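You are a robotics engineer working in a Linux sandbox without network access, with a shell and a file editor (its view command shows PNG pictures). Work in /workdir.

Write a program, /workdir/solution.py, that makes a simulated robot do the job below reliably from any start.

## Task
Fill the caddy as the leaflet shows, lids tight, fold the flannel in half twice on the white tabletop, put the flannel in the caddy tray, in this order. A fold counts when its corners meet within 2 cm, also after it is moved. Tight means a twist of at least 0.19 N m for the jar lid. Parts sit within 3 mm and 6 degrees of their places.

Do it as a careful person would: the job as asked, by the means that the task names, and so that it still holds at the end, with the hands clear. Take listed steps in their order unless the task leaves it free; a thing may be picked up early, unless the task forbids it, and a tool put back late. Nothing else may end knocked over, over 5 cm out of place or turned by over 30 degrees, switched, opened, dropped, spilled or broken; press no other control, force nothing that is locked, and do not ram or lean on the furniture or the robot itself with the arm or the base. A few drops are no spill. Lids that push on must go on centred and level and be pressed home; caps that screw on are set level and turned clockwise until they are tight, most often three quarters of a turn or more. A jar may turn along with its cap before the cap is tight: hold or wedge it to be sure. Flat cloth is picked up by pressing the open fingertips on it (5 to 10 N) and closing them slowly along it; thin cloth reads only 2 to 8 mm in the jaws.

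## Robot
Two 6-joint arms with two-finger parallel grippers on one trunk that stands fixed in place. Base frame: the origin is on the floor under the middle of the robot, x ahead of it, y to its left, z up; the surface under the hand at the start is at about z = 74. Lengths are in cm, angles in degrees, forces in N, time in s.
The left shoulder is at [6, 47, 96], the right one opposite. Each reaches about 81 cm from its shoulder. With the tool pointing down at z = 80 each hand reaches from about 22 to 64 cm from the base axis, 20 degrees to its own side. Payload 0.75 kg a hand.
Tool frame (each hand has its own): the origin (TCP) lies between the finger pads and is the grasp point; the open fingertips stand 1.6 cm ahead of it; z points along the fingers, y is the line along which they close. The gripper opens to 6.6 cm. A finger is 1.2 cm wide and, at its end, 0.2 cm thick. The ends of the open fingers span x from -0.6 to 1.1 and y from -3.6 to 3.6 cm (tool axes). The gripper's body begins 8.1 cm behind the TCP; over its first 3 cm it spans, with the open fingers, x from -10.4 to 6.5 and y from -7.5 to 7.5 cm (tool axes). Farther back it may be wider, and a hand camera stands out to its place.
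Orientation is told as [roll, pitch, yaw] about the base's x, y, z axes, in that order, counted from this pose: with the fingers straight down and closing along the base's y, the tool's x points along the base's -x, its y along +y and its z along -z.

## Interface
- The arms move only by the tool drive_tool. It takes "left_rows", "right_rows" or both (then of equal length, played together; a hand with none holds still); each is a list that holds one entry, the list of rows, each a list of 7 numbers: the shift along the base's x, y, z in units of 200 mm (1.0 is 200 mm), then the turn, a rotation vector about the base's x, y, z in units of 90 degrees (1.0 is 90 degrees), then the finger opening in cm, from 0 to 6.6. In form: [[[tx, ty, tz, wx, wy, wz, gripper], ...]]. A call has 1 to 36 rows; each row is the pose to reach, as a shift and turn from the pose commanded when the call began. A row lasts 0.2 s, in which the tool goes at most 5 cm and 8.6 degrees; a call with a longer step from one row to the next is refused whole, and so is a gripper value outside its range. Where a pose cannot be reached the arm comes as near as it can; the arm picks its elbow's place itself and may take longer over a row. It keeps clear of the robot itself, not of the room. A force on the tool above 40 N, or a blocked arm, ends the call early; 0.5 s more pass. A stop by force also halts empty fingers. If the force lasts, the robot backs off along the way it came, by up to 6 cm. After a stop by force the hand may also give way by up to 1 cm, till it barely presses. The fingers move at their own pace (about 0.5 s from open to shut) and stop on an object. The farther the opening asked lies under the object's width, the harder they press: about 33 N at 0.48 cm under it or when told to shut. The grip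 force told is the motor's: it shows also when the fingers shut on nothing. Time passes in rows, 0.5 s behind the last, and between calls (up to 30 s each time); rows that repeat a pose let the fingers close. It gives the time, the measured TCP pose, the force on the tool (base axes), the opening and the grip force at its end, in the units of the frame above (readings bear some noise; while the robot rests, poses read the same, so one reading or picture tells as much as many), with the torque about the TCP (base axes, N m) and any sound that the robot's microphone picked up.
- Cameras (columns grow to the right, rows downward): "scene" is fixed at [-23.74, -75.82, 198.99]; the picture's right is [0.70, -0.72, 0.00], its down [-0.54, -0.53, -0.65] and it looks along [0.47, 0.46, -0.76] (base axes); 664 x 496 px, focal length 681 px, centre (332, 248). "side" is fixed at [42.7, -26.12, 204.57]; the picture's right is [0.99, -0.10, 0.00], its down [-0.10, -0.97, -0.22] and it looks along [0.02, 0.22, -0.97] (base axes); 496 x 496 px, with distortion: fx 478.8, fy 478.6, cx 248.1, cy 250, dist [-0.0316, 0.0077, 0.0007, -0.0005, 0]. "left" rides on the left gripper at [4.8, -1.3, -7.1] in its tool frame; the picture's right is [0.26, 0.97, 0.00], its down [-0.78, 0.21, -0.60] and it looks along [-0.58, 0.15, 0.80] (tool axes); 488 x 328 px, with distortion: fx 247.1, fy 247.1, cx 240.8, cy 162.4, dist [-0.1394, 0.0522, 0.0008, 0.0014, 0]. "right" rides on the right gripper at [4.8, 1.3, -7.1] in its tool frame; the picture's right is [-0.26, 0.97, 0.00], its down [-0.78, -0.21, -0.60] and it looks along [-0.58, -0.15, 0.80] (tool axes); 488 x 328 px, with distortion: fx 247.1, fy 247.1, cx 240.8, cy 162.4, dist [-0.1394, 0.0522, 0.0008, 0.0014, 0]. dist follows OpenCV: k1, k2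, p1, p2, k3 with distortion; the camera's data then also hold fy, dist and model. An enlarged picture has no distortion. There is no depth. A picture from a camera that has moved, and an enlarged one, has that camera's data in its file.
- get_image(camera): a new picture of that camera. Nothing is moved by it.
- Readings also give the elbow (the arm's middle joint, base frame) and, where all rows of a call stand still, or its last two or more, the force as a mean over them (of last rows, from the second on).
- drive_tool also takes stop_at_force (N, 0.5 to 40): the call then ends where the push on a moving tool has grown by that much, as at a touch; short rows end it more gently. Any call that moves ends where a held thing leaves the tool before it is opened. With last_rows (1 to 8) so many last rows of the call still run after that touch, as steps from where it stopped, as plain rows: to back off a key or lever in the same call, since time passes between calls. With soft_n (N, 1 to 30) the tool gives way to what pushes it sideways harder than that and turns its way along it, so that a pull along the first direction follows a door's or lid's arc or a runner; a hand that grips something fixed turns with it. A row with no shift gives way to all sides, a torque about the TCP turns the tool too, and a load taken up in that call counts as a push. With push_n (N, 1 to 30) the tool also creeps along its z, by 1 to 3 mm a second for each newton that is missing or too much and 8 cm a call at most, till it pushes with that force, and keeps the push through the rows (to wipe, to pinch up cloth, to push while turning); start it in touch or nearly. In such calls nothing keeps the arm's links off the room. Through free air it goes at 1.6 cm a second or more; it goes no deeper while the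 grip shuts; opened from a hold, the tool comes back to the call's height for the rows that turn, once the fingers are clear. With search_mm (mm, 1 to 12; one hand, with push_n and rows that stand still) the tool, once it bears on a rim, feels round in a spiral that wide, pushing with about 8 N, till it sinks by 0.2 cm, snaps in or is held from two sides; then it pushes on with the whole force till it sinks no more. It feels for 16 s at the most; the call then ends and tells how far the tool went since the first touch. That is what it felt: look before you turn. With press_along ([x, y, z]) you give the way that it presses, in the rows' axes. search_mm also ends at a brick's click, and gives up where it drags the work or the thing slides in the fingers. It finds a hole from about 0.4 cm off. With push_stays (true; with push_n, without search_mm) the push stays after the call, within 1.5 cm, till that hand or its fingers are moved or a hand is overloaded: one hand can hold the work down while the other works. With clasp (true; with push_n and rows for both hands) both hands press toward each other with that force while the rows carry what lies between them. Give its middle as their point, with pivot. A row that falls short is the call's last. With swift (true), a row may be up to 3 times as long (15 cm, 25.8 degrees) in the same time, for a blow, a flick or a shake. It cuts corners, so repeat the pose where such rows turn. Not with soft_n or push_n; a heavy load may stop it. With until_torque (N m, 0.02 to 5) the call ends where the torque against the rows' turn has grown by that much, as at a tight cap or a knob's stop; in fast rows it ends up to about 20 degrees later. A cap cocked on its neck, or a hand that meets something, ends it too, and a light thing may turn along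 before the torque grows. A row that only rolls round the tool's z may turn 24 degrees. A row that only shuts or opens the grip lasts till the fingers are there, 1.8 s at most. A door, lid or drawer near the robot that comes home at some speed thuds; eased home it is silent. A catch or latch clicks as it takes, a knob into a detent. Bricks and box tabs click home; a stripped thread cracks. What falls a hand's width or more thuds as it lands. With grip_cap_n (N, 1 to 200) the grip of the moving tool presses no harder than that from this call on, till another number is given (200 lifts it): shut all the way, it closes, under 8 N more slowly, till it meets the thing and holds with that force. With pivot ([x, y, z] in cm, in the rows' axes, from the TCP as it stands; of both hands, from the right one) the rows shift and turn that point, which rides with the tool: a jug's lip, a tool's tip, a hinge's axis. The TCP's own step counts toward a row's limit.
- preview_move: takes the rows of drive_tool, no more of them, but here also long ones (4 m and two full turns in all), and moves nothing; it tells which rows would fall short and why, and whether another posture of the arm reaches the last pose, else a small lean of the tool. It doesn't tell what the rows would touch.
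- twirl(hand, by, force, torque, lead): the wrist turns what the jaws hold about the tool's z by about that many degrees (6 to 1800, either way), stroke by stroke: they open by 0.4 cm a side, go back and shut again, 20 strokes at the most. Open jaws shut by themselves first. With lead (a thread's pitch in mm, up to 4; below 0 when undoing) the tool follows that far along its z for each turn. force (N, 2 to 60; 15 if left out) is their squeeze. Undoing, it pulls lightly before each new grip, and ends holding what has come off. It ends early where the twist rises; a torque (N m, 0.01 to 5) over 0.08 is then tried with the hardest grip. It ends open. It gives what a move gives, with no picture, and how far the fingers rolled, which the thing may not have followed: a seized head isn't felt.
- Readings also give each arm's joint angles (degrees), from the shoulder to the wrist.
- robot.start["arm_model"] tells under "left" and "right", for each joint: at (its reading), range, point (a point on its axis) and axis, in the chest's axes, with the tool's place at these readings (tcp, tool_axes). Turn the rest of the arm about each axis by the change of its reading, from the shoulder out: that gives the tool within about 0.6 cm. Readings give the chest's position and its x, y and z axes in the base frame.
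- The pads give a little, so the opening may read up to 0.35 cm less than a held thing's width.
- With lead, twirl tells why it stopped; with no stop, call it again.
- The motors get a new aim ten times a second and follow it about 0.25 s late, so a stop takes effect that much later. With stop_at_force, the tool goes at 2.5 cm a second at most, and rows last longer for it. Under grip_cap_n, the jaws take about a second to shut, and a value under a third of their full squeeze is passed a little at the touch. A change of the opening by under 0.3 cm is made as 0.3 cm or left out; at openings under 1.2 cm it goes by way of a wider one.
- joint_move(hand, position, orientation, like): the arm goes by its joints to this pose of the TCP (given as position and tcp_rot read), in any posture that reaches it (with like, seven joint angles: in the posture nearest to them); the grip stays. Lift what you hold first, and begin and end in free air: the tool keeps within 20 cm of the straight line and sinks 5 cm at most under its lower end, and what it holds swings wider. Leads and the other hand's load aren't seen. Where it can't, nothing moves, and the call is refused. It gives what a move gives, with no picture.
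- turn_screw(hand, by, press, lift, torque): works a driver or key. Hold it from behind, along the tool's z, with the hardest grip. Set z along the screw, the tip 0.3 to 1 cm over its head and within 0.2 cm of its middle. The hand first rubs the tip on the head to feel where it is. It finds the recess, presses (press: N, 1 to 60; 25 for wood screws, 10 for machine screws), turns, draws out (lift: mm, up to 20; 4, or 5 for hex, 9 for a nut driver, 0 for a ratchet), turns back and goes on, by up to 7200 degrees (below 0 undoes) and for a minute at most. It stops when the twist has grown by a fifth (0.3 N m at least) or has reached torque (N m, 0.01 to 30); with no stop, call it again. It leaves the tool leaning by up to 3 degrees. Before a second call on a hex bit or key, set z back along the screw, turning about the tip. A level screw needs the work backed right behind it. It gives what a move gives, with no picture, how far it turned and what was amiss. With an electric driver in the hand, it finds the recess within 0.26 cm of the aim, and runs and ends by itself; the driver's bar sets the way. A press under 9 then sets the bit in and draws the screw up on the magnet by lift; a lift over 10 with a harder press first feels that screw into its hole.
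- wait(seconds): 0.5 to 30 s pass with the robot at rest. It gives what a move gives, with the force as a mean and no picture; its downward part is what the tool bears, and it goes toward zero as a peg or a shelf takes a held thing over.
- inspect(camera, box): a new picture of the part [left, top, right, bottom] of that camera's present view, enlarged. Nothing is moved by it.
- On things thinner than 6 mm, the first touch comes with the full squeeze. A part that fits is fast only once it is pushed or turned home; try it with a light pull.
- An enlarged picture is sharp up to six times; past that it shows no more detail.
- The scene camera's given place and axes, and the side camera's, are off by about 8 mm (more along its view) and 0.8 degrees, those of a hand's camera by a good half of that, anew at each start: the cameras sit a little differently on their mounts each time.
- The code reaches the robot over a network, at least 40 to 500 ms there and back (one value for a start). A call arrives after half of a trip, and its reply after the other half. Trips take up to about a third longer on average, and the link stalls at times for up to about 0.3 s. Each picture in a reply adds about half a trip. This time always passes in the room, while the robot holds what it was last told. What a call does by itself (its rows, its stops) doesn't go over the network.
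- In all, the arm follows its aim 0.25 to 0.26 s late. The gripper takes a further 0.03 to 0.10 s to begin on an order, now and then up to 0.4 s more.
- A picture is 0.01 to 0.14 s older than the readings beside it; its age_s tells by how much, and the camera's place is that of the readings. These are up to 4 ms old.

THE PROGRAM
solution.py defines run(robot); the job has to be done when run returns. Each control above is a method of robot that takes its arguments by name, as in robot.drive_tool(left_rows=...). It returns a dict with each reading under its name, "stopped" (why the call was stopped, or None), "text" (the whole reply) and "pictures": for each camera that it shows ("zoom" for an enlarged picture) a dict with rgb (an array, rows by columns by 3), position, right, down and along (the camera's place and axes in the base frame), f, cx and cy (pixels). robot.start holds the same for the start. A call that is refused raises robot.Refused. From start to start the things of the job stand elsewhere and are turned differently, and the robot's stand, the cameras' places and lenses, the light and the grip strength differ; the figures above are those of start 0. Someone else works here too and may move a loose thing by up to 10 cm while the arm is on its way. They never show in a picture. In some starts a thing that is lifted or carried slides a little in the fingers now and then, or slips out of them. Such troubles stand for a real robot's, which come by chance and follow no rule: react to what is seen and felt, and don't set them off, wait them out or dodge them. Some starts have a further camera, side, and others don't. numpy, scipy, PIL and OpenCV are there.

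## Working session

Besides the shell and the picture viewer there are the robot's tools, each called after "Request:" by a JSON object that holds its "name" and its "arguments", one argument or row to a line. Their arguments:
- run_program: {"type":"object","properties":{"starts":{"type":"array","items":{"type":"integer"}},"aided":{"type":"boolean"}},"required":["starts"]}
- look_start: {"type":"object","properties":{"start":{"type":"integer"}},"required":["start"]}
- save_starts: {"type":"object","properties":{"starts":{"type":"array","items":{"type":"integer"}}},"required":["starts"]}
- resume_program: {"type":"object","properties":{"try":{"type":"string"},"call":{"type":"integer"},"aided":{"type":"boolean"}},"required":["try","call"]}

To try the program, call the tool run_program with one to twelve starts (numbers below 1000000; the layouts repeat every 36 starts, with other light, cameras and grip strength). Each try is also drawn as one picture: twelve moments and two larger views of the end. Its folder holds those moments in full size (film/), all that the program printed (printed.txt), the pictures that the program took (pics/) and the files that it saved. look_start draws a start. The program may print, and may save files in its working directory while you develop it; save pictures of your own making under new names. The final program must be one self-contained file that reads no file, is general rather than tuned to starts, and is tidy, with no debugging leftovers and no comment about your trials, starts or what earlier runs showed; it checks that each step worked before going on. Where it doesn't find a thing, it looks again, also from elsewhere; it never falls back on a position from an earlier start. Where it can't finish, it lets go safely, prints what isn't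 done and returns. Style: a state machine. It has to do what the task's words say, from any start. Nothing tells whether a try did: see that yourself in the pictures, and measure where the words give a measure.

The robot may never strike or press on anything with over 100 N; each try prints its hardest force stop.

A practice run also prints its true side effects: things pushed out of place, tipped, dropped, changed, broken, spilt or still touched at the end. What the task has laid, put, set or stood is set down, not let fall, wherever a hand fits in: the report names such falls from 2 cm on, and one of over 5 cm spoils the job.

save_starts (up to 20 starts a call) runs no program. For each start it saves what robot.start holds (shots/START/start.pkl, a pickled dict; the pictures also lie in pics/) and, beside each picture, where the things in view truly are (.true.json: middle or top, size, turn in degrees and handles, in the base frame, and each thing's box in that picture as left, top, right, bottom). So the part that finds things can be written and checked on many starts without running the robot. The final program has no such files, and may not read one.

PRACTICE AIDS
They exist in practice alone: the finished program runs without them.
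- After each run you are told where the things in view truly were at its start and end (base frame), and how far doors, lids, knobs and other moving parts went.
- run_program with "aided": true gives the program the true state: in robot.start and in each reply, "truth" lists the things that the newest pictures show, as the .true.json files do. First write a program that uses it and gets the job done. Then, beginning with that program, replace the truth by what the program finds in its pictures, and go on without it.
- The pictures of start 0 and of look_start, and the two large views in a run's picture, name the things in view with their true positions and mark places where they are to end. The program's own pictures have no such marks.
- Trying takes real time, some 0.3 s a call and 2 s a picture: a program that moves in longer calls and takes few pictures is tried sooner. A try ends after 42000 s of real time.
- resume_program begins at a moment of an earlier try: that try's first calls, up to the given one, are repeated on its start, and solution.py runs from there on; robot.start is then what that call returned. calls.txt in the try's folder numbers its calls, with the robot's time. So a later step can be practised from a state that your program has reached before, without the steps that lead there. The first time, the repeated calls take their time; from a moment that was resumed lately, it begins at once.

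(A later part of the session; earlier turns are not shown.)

View /workdir/view/a.png

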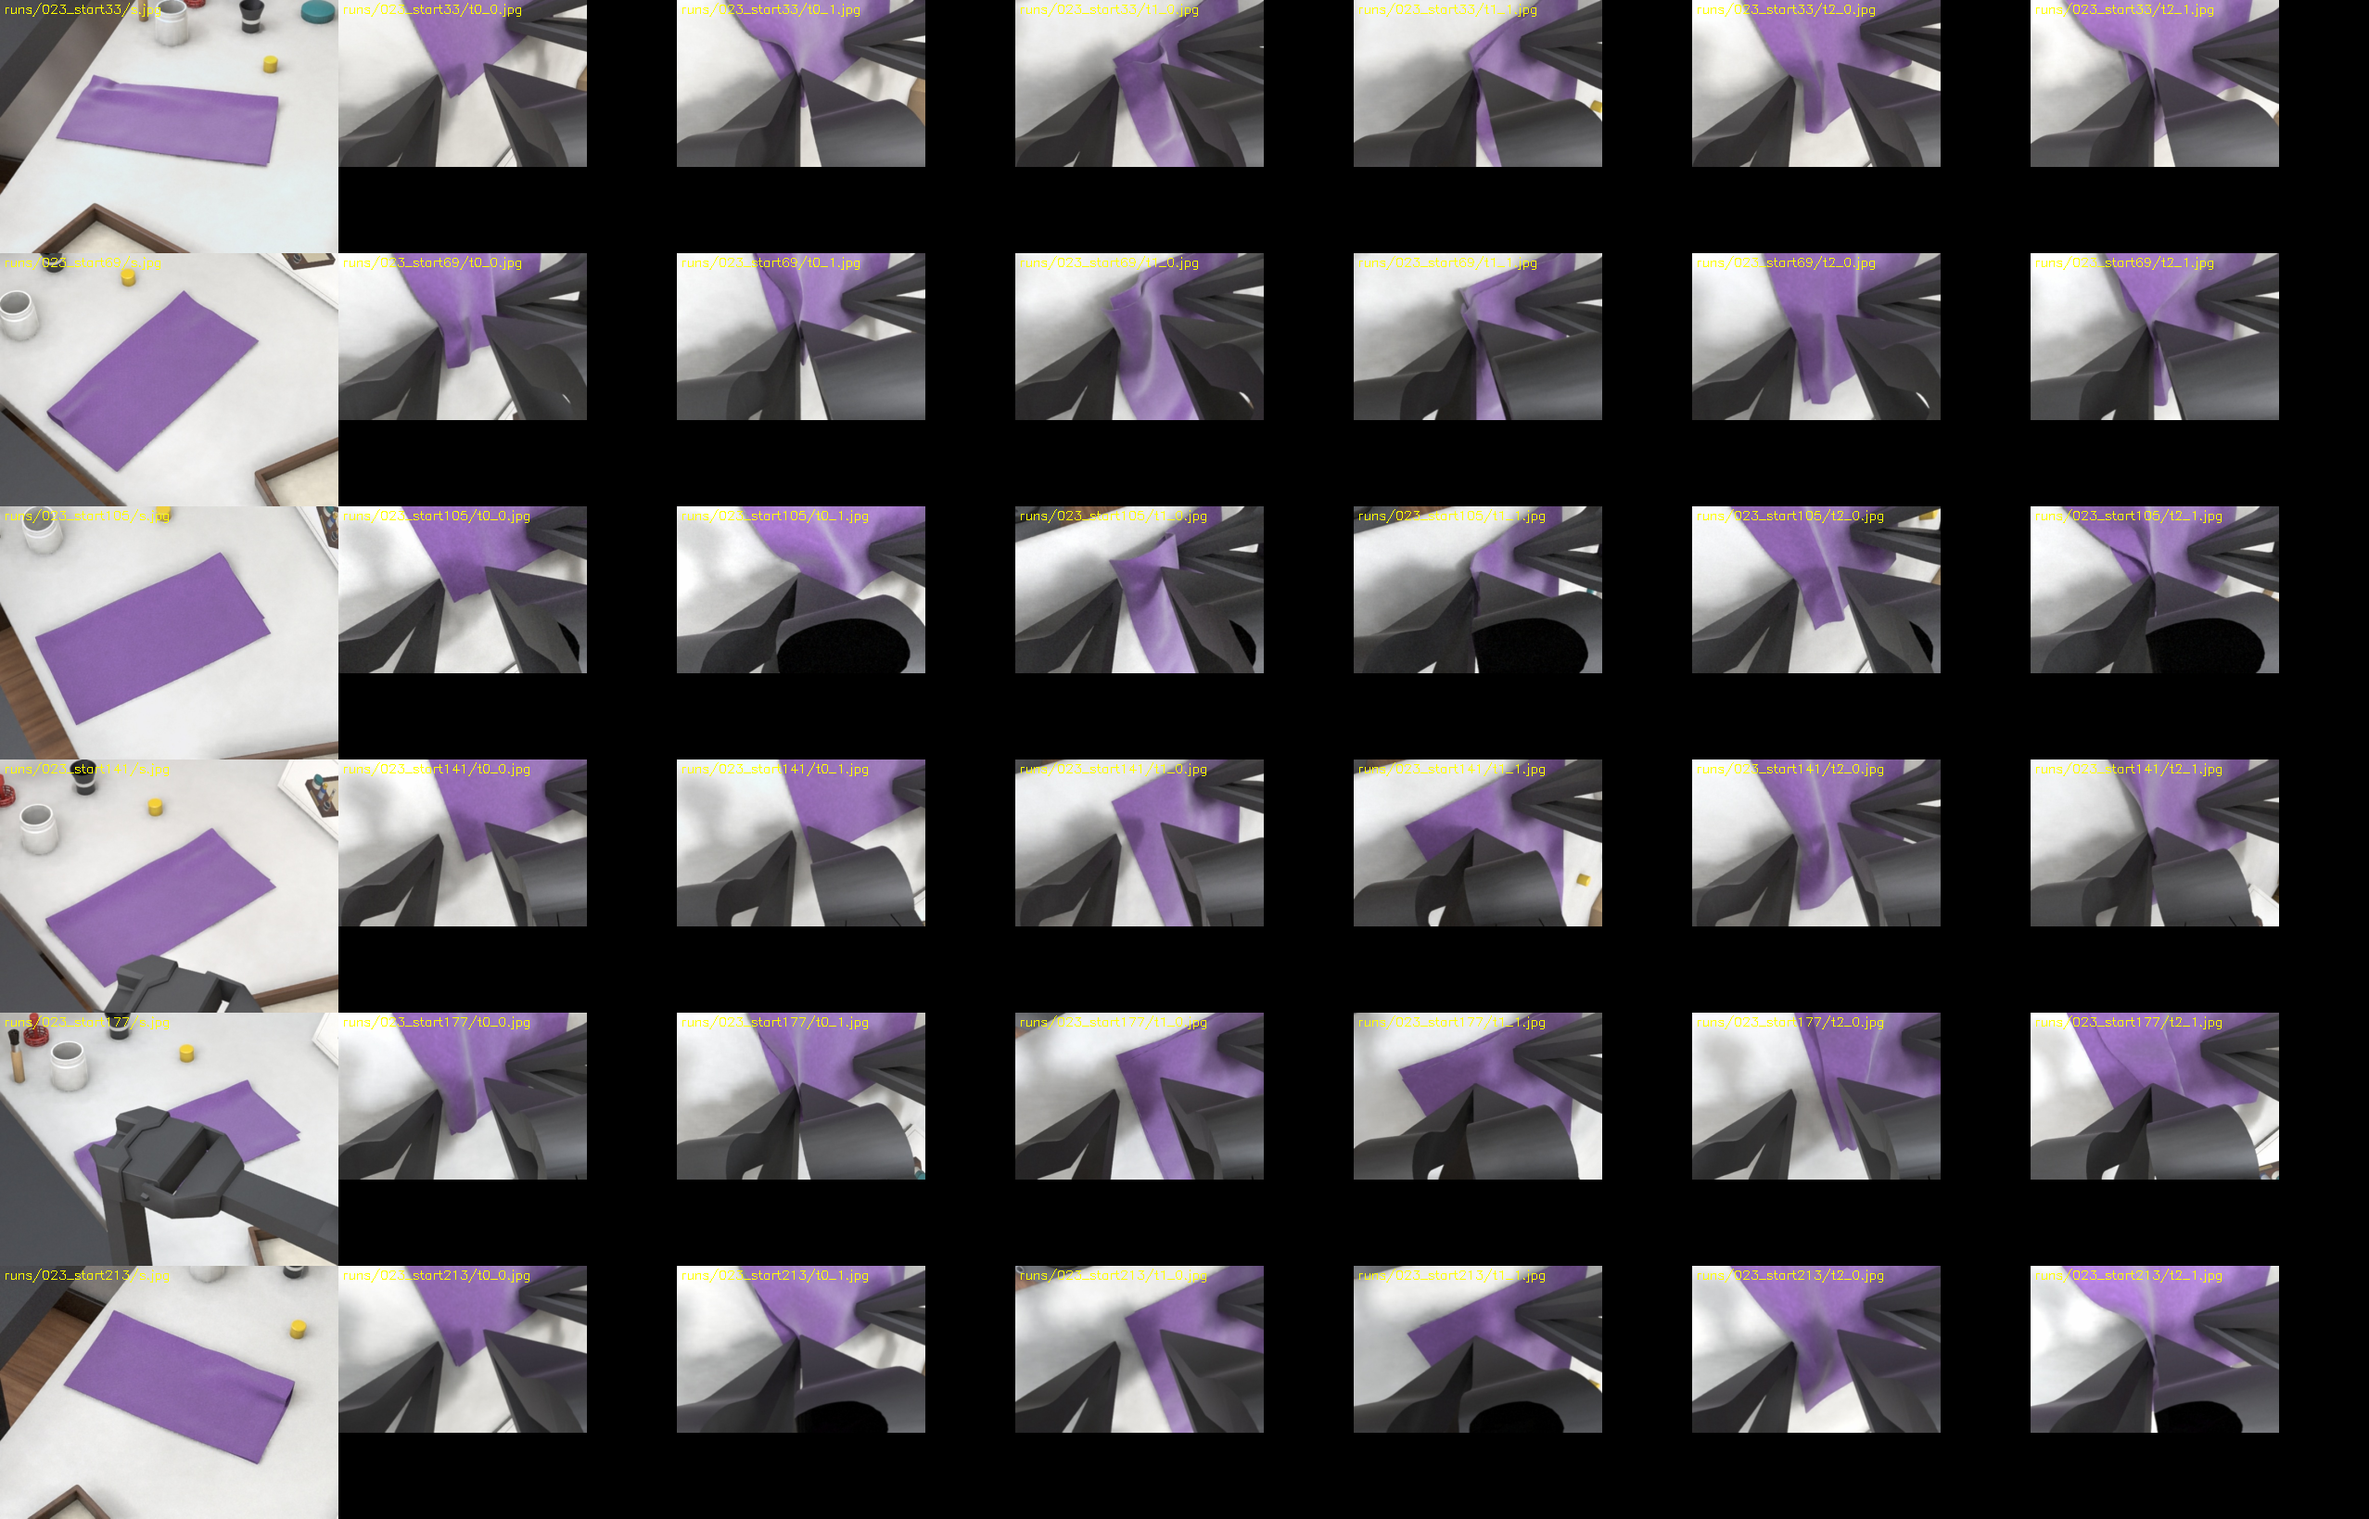

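```bash
cd /workdir; ls runs | tail -8; ls runs/024_start33 2>/dev/null; wc -l src/*.py dev/*.py
```

```text
023_start33
023_start69
024_start105
024_start141
024_start177
024_start213
024_start33
024_start69
calls.txt
debug.txt
film
film.png
log.pkl
pics
printed.txt
solution.py
    15 src/00_head.py
    92 src/10_geometry.py
    48 src/15_kinematics.py
   201 src/20_arm.py
   199 src/30_view.py
   101 src/35_caddy.py
   121 src/40_eyes.py
    27 dev/calib0.py
    76 dev/cl0.py
   206 dev/cl1.py
    33 dev/common.py
    22 dev/exp1.py
    38 dev/exp10.py
    26 dev/exp11.py
    14 dev/exp12.py
    14 dev/exp13.py
     7 dev/exp14.py
     7 dev/exp15.py
    13 dev/exp16.py
    17 dev/exp17.py
    21 dev/exp2.py
    28 dev/exp3.py
    22 dev/exp4.py
    17 dev/exp5.py
    23 dev/exp6.py
    36 dev/exp7.py
    25 dev/exp8.py
    23 dev/exp9.py
    19 dev/exp_base.py
    27 dev/harness.py
    43 dev/kin0.py
     5 dev/lib.py
    18 dev/mont.py
    93 dev/pnp0.py
    18 dev/rect.py
    13 dev/t1.py
    12 dev/t2.py
    25 dev/t3.py
    34 dev/t4.py
    10 dev/t5.py
     9 dev/t6.py
    17 dev/t7.py
    18 dev/t8.py
  1833 total
```

```bash
cd /workdir; cat src/00_head.py src/10_geometry.py src/15_kinematics.py src/20_arm.py
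```

```text
"""Fill the care caddy, fold the flannel twice and lay it in the caddy's tray."""

import math
from collections import namedtuple

import cv2
import numpy as np
from scipy.optimize import least_squares
from scipy.spatial.transform import Rotation

TABLE_Z = 74.0


class Trouble(Exception):
    """A step did not work."""
# ---------------------------------------------------------------- geometry

UP = np.array([0.0, 0.0, 1.0])
HAND_DOWN = np.diag([-1.0, 1.0, -1.0])


def frame(rotation=None, origin=(0.0, 0.0, 0.0)):
    pose = np.eye(4)
    pose[:3, 3] = origin
    if rotation is not None:
        pose[:3, :3] = rotation
    return pose


def turn(vector):
    """Rotation matrix of a rotation vector in radians."""
    return cv2.Rodrigues(np.asarray(vector, float))[0]


def turn_of(rotation):
    return Rotation.from_matrix(rotation).as_rotvec()


def rot_x(angle):
    c, s = math.cos(angle), math.sin(angle)
    return np.array([[1, 0, 0], [0, c, -s], [0, s, c]])


def rot_y(angle):
    c, s = math.cos(angle), math.sin(angle)
    return np.array([[c, 0, s], [0, 1, 0], [-s, 0, c]])


def rot_z(angle):
    c, s = math.cos(angle), math.sin(angle)
    return np.array([[c, -s, 0], [s, c, 0], [0, 0, 1]])


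def nudge(step):
    """Pose made of a shift (cm) and a rotation vector (degrees)."""
    return frame(turn(np.radians(step[3:6])), step[:3])


def shifted(pose, by):
    return frame(pose[:3, :3], pose[:3, 3] + by)


def inverse(pose):
    return frame(pose[:3, :3].T, -pose[:3, :3].T @ pose[:3, 3])


def carry(pose, points):
    return np.asarray(points, float) @ pose[:3, :3].T + pose[:3, 3]


def length(vector):
    return np.linalg.norm(vector, axis=-1)


def unit(vector):
    return vector / np.maximum(length(vector), 1e-9)[..., None]


def heading(vector):
    return math.atan2(vector[1], vector[0])


def toward(angle):
    return np.array([math.cos(angle), math.sin(angle), 0.0])


def at_height(point, z):
    return np.array([point[0], point[1], z], float)


def wrap(angle):
    return (angle + math.pi) % (2 * math.pi) - math.pi


def angle_between(a, b):
    return math.degrees(math.acos(np.clip(np.dot(unit(a), unit(b)), -1, 1)))


def swing(a, b):
    """Rotation vector of the shortest turn from direction a to direction b."""
    return unit(np.cross(a, b)) * math.radians(angle_between(a, b))


def hand_rotation(yaw, lean=0.0, lean_heading=None):
    """Fingers down, turned by yaw, then tipped by lean toward lean_heading."""
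    way = toward(yaw if lean_heading is None else lean_heading)
    return turn(np.cross(way, UP) * lean) @ rot_z(yaw) @ HAND_DOWN
class Kinematics:
    """A six-joint arm: waist, shoulder, elbow and a roll-pitch-roll wrist."""

    FLANGE = np.array([[0.0, 0.0, 1.0], [0.0, 1.0, 0.0], [-1.0, 0.0, 0.0]])

    def __init__(self, model, chest):
        points = np.array(model["point"])
        self.shoulder = points[1] + chest
        upper = points[3] - points[1]
        self.upper = length(upper)
        self.bend = math.atan2(length(upper[:2]), upper[2]) - math.radians(model["at"][1])
        self.fore = length(points[5] - points[3])
        self.hand = length(np.array(model["tcp"]) - points[5])
        limits = np.radians(np.delete(model["range"], 2, axis=0))
        self.low, self.high = limits[:, 0], limits[:, 1]

    def chain(self, q):
        """The tool's pose, the joints' axes and a point on each axis."""
        waist = rot_z(q[0])
        elbow = self.shoulder + waist @ rot_y(q[1] + self.bend)[:, 2] * self.upper
        forearm = waist @ rot_y(q[1] + q[2] - math.pi / 2)
        wrist = elbow + forearm[:, 0] * self.fore
        hand = forearm @ rot_x(q[3]) @ rot_y(q[4])
        pose = frame(hand @ rot_x(q[5]) @ self.FLANGE, wrist + hand[:, 0] * self.hand)
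        axes = np.array([UP, waist[:, 1], waist[:, 1], forearm[:, 0], hand[:, 1], hand[:, 0]])
        return pose, axes, np.array([self.shoulder, self.shoulder, elbow, wrist, wrist, wrist])

    def forward(self, q):
        return self.chain(q)[0]

    def backward(self, pose):
        """Elbow-up joint angles; a pose out of reach gives a stretched arm."""
        wrist = pose[:3, 3] - pose[:3, 2] * self.hand - self.shoulder
        span = min(length(wrist), self.upper + self.fore - 1e-6)
        rise = math.atan2(length(wrist[:2]), wrist[2])
        a, b = self.upper, self.fore
        at_shoulder = math.acos(np.clip((a * a + span * span - b * b) / (2 * a * span), -1, 1))
        at_elbow = math.acos(np.clip((span * span - a * a - b * b) / (2 * a * b), -1, 1))
        q = [heading(wrist), rise - at_shoulder - self.bend, at_elbow + self.bend]
        w = (rot_z(q[0]) @ rot_y(q[1] + q[2] - math.pi / 2)).T @ pose[:3, :3] @ self.FLANGE.T
        return np.array(q + [math.atan2(w[1, 0], -w[2, 0]), math.acos(np.clip(w[0, 0], -1, 1)),
                             math.atan2(w[0, 1], w[0, 2])])

    def torques(self, q, force, point=None):
        """Joint torques (N m) from a force (N) at a point of the hand."""
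        pose, axes, pivots = self.chain(q)
        point = pose[:3, 3] if point is None else point
        return (axes * np.cross((point - pivots) / 100, force)).sum(1)
class Arm:
    """One arm: where it truly is, and which commands take it to a pose.

    The joints read off by constant angles (zero) and the camera sits a little
    off its given place (mount); both are found by calibration. Each joint also
    rests beside its command, by its sag under gravity and by its friction.
    """

    OPEN = 6.6
    SAG = np.radians([0.0, 0.14, 0.11, 0.42, 0.40, 0.0])
    FRICTION = np.radians([0.14, 0.19, 0.10, 0.15, 0.18, 0.16])
    LOAD_FRICTION = np.radians([0.0, 0.08, 0.08, 0.0, 0.0, 0.0])

    def __init__(self, side, start):
        self.side = side
        self.kin = Kinematics(start["arm_model"][side], np.array(start["chest position"]))
        self.read(start)
        self.zero = np.zeros(6)
        self.given_mount = inverse(self.kin.forward(self.q)) @ given_pose(start["pictures"][side])
        self.mount = self.given_mount
        self.lag = self.slack(self.q)[0]
        self.grip = self.OPEN

    def read(self, reply):
        side = self.side
        turned = Rotation.from_euler("xyz", reply[side + "_tcp_rot"], degrees=True).as_matrix()
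        self.q = self.kin.backward(frame(turned @ HAND_DOWN, reply[side + "_position"]))
        self.width = reply[side + "_grip_width"]
        self.force = np.array(reply.get(side + "_mean force") or reply[side + "_contact_force"])

    @property
    def pose(self):
        return self.pose_at(self.q)

    @property
    def place(self):
        return self.pose[:3, 3]

    def pose_at(self, q):
        return self.kin.forward(q + self.zero)

    def joints_for(self, pose):
        return self.kin.backward(pose) - self.zero

    def reaches(self, pose, elbow=32.0):
        """Whether the pose is in reach, clear of joint limits and of a stretched elbow."""
        q = self.joints_for(pose)
        margin = np.radians([5, 3, 3, 95, 4, 6])
        return bool(np.all(q > self.kin.low + margin) and np.all(q < self.kin.high - margin)
                    and math.radians(elbow) < q[2] < math.radians(152) and q[4] > 0.25)

    def bearing(self, point):
        return heading(point - self.kin.shoulder)

    def slack(self, q):
        """Middle and half width of the band in which a command moves no joint."""
        pose, axes, pivots = self.kin.chain(q)
        weights = ((7.8, (pivots[1] + pivots[2]) / 2, 2), (7.8, (pivots[2] + pivots[3]) / 2, 3),
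                   (8.8, pivots[4] + 9.0 * pose[:3, 2] - 1.5 * pose[:3, 0], 6))
        load = np.zeros(6)
        for weight, point, joints in weights:
            load[:joints] += (axes * np.cross((point - pivots) / 100, -weight * UP)).sum(1)[:joints]
        return -self.SAG * load, self.FRICTION + self.LOAD_FRICTION * np.abs(load)

    def line(self, goal, pace, start=None, least=2):
        """Joint angles, one set a row, along a straight line with a soft start and end."""
        q0 = self.q if start is None else start
        q1, begin = self.joints_for(goal), self.pose_at(q0)
        shift = goal[:3, 3] - begin[:3, 3]
        tip = swing(begin[:3, 2], goal[:3, 2])
        turning = math.degrees(length(tip) + abs(q1[5] - q0[5]) / 2)
        count = max(least, math.ceil(1.3 * max(length(shift) / pace, turning / min(7.0, 3 * pace))))
        steps = np.minimum(np.minimum(np.arange(1, count + 1), np.arange(count, 0, -1)),
                           max(1.0, count / 4))
        path = []
        for part in np.cumsum(steps) / steps.sum():
            pose = frame(turn(tip * part) @ begin[:3, :3], begin[:3, 3] + shift * part)
            path.append(np.append(self.joints_for(pose)[:5], q0[5] + (q1[5] - q0[5]) * part))
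        return path

    def route(self, goals, pace):
        path = []
        for goal in goals:
            path += self.line(goal, pace, path[-1] if path else None)
        return path

    def commands(self, path):
        """Joint commands that make the joints follow the path despite sag and friction."""
        middle, half = self.slack(self.q)
        side = np.clip((self.lag - middle) / half, -1, 1)
        result, before = [], self.q
        for q in path:
            side = np.clip(side + (q - before) / math.radians(0.04), -1, 1)
            middle, half = self.slack(q)
            result.append(q + middle + half * side)
            before = q
        return result

    def relax(self, gain):
        """In free air the lag lies within the slack: draw the estimate toward it."""
        middle, half = self.slack(self.q)
        self.lag += gain * (np.clip(self.lag, middle - half, middle + half) - self.lag)


class Rig:
    """Both arms, and the calls that move them."""

    def __init__(self, robot):
        self.robot = robot
        self.left = Arm("left", robot.start)
        self.right = Arm("right", robot.start)
        self.arms = (self.left, self.right)

    def other(self, arm):
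        return self.right if arm is self.left else self.left

    def call(self, name, **arguments):
        aims = [arm.q + arm.lag for arm in self.arms]
        reply = getattr(self.robot, name)(**arguments)
        for arm, aim in zip(self.arms, aims):
            arm.read(reply)
            arm.lag = aim - arm.q
        return reply

    def play(self, commands, grips=None, **options):
        """Send joint commands ({arm: one a row}); returns why the arms stopped early, or None."""
        arms = list(commands)
        count = max(len(commands[arm]) for arm in arms)
        tracks = {}
        for arm in arms:
            grip = np.atleast_1d((grips or {}).get(arm, arm.grip))
            tracks[arm] = np.array([np.append(commands[arm][min(k, len(commands[arm]) - 1)],
                                              grip[min(k, len(grip) - 1)]) for k in range(count)])
        tracks = self.subdivide(tracks)
        while len(tracks[arms[0]]):
            rows = {arm: self.rows(arm, tracks[arm][:36]) for arm in arms}
            count = min(len(some) for some in rows.values())
            reply = self.call("drive_tool", **{arm.side + "_rows": [rows[arm][:count]] for arm in arms},
                              **options)
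            for arm in arms:
                arm.grip = float(tracks[arm][count - 1, 6])
                arm.lag = tracks[arm][count - 1, :6] - arm.q
                tracks[arm] = tracks[arm][count:]
            if reply["stopped"]:
                for arm in arms:
                    arm.lag = np.zeros(6)
                return reply["stopped"]
        return None

    @staticmethod
    def subdivide(tracks):
        """Put in rows wherever a step would be longer than the robot takes."""
        last = {arm: np.append(arm.q + arm.lag, tracks[arm][0, 6]) for arm in tracks}
        result = {arm: [] for arm in tracks}
        for rows in zip(*tracks.values()):
            need = 1
            for arm, row in zip(tracks, rows):
                step = inverse(arm.kin.forward(last[arm])) @ arm.kin.forward(row)
                need = max(need, math.ceil(length(step[:3, 3]) / 4.6),
                           math.ceil(math.degrees(length(turn_of(step[:3, :3]))) / 8.0))
            for arm, row in zip(tracks, rows):
                result[arm] += list(np.linspace(last[arm], row, need + 1)[1:])
                last[arm] = row
        return {arm: np.array(rows) for arm, rows in result.items()}

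    @staticmethod
    def rows(arm, track):
        """The track's first rows, as far as they stay within a half turn."""
        base, rows = arm.kin.forward(arm.q + arm.lag), []
        for row in track:
            pose = arm.kin.forward(row)
            turned = np.degrees(turn_of(pose[:3, :3] @ base[:3, :3].T))
            if length(turned) > 170:
                break
            rows.append([float(v) for v in (*(pose[:3, 3] - base[:3, 3]) / 20, *turned / 90,
                                            np.clip(row[6], 0, Arm.OPEN))])
        return rows

    def follow(self, paths, grips=None, touching=False, **options):
        """Run joint paths ({arm: path}); a stop is a trouble."""
        stop = self.play({arm: arm.commands(path) for arm, path in paths.items()}, grips, **options)
        if stop:
            raise Trouble(stop)
        if not touching:
            for arm in paths:
                arm.relax(0.6)

    def move(self, arm, *goals, pace=3.5, grip=None, touching=False):
        self.follow({arm: arm.route(goals, pace)}, None if grip is None else {arm: grip}, touching)

    def settle(self, arm, goal, tip=0.0, within=0.05, tries=6):
        """Correct the hand until the point that far ahead of the TCP is on its goal."""
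        for attempt in range(tries + 1):
            miss = carry(goal, tip * UP) - carry(arm.pose, tip * UP)
            if (length(miss[:2]) < within and abs(miss[2]) < 3 * within) or attempt == tries:
                return length(miss[:2])
            self.follow({arm: arm.line(goal, 1.0, least=3)})

    def set_grip(self, arm, width, rows=2, **options):
        widths = np.linspace(arm.grip, width, rows + 1)[1:] if rows > 2 else width
        return self.play({arm: [arm.q + arm.lag] * rows}, {arm: widths}, **options)
```

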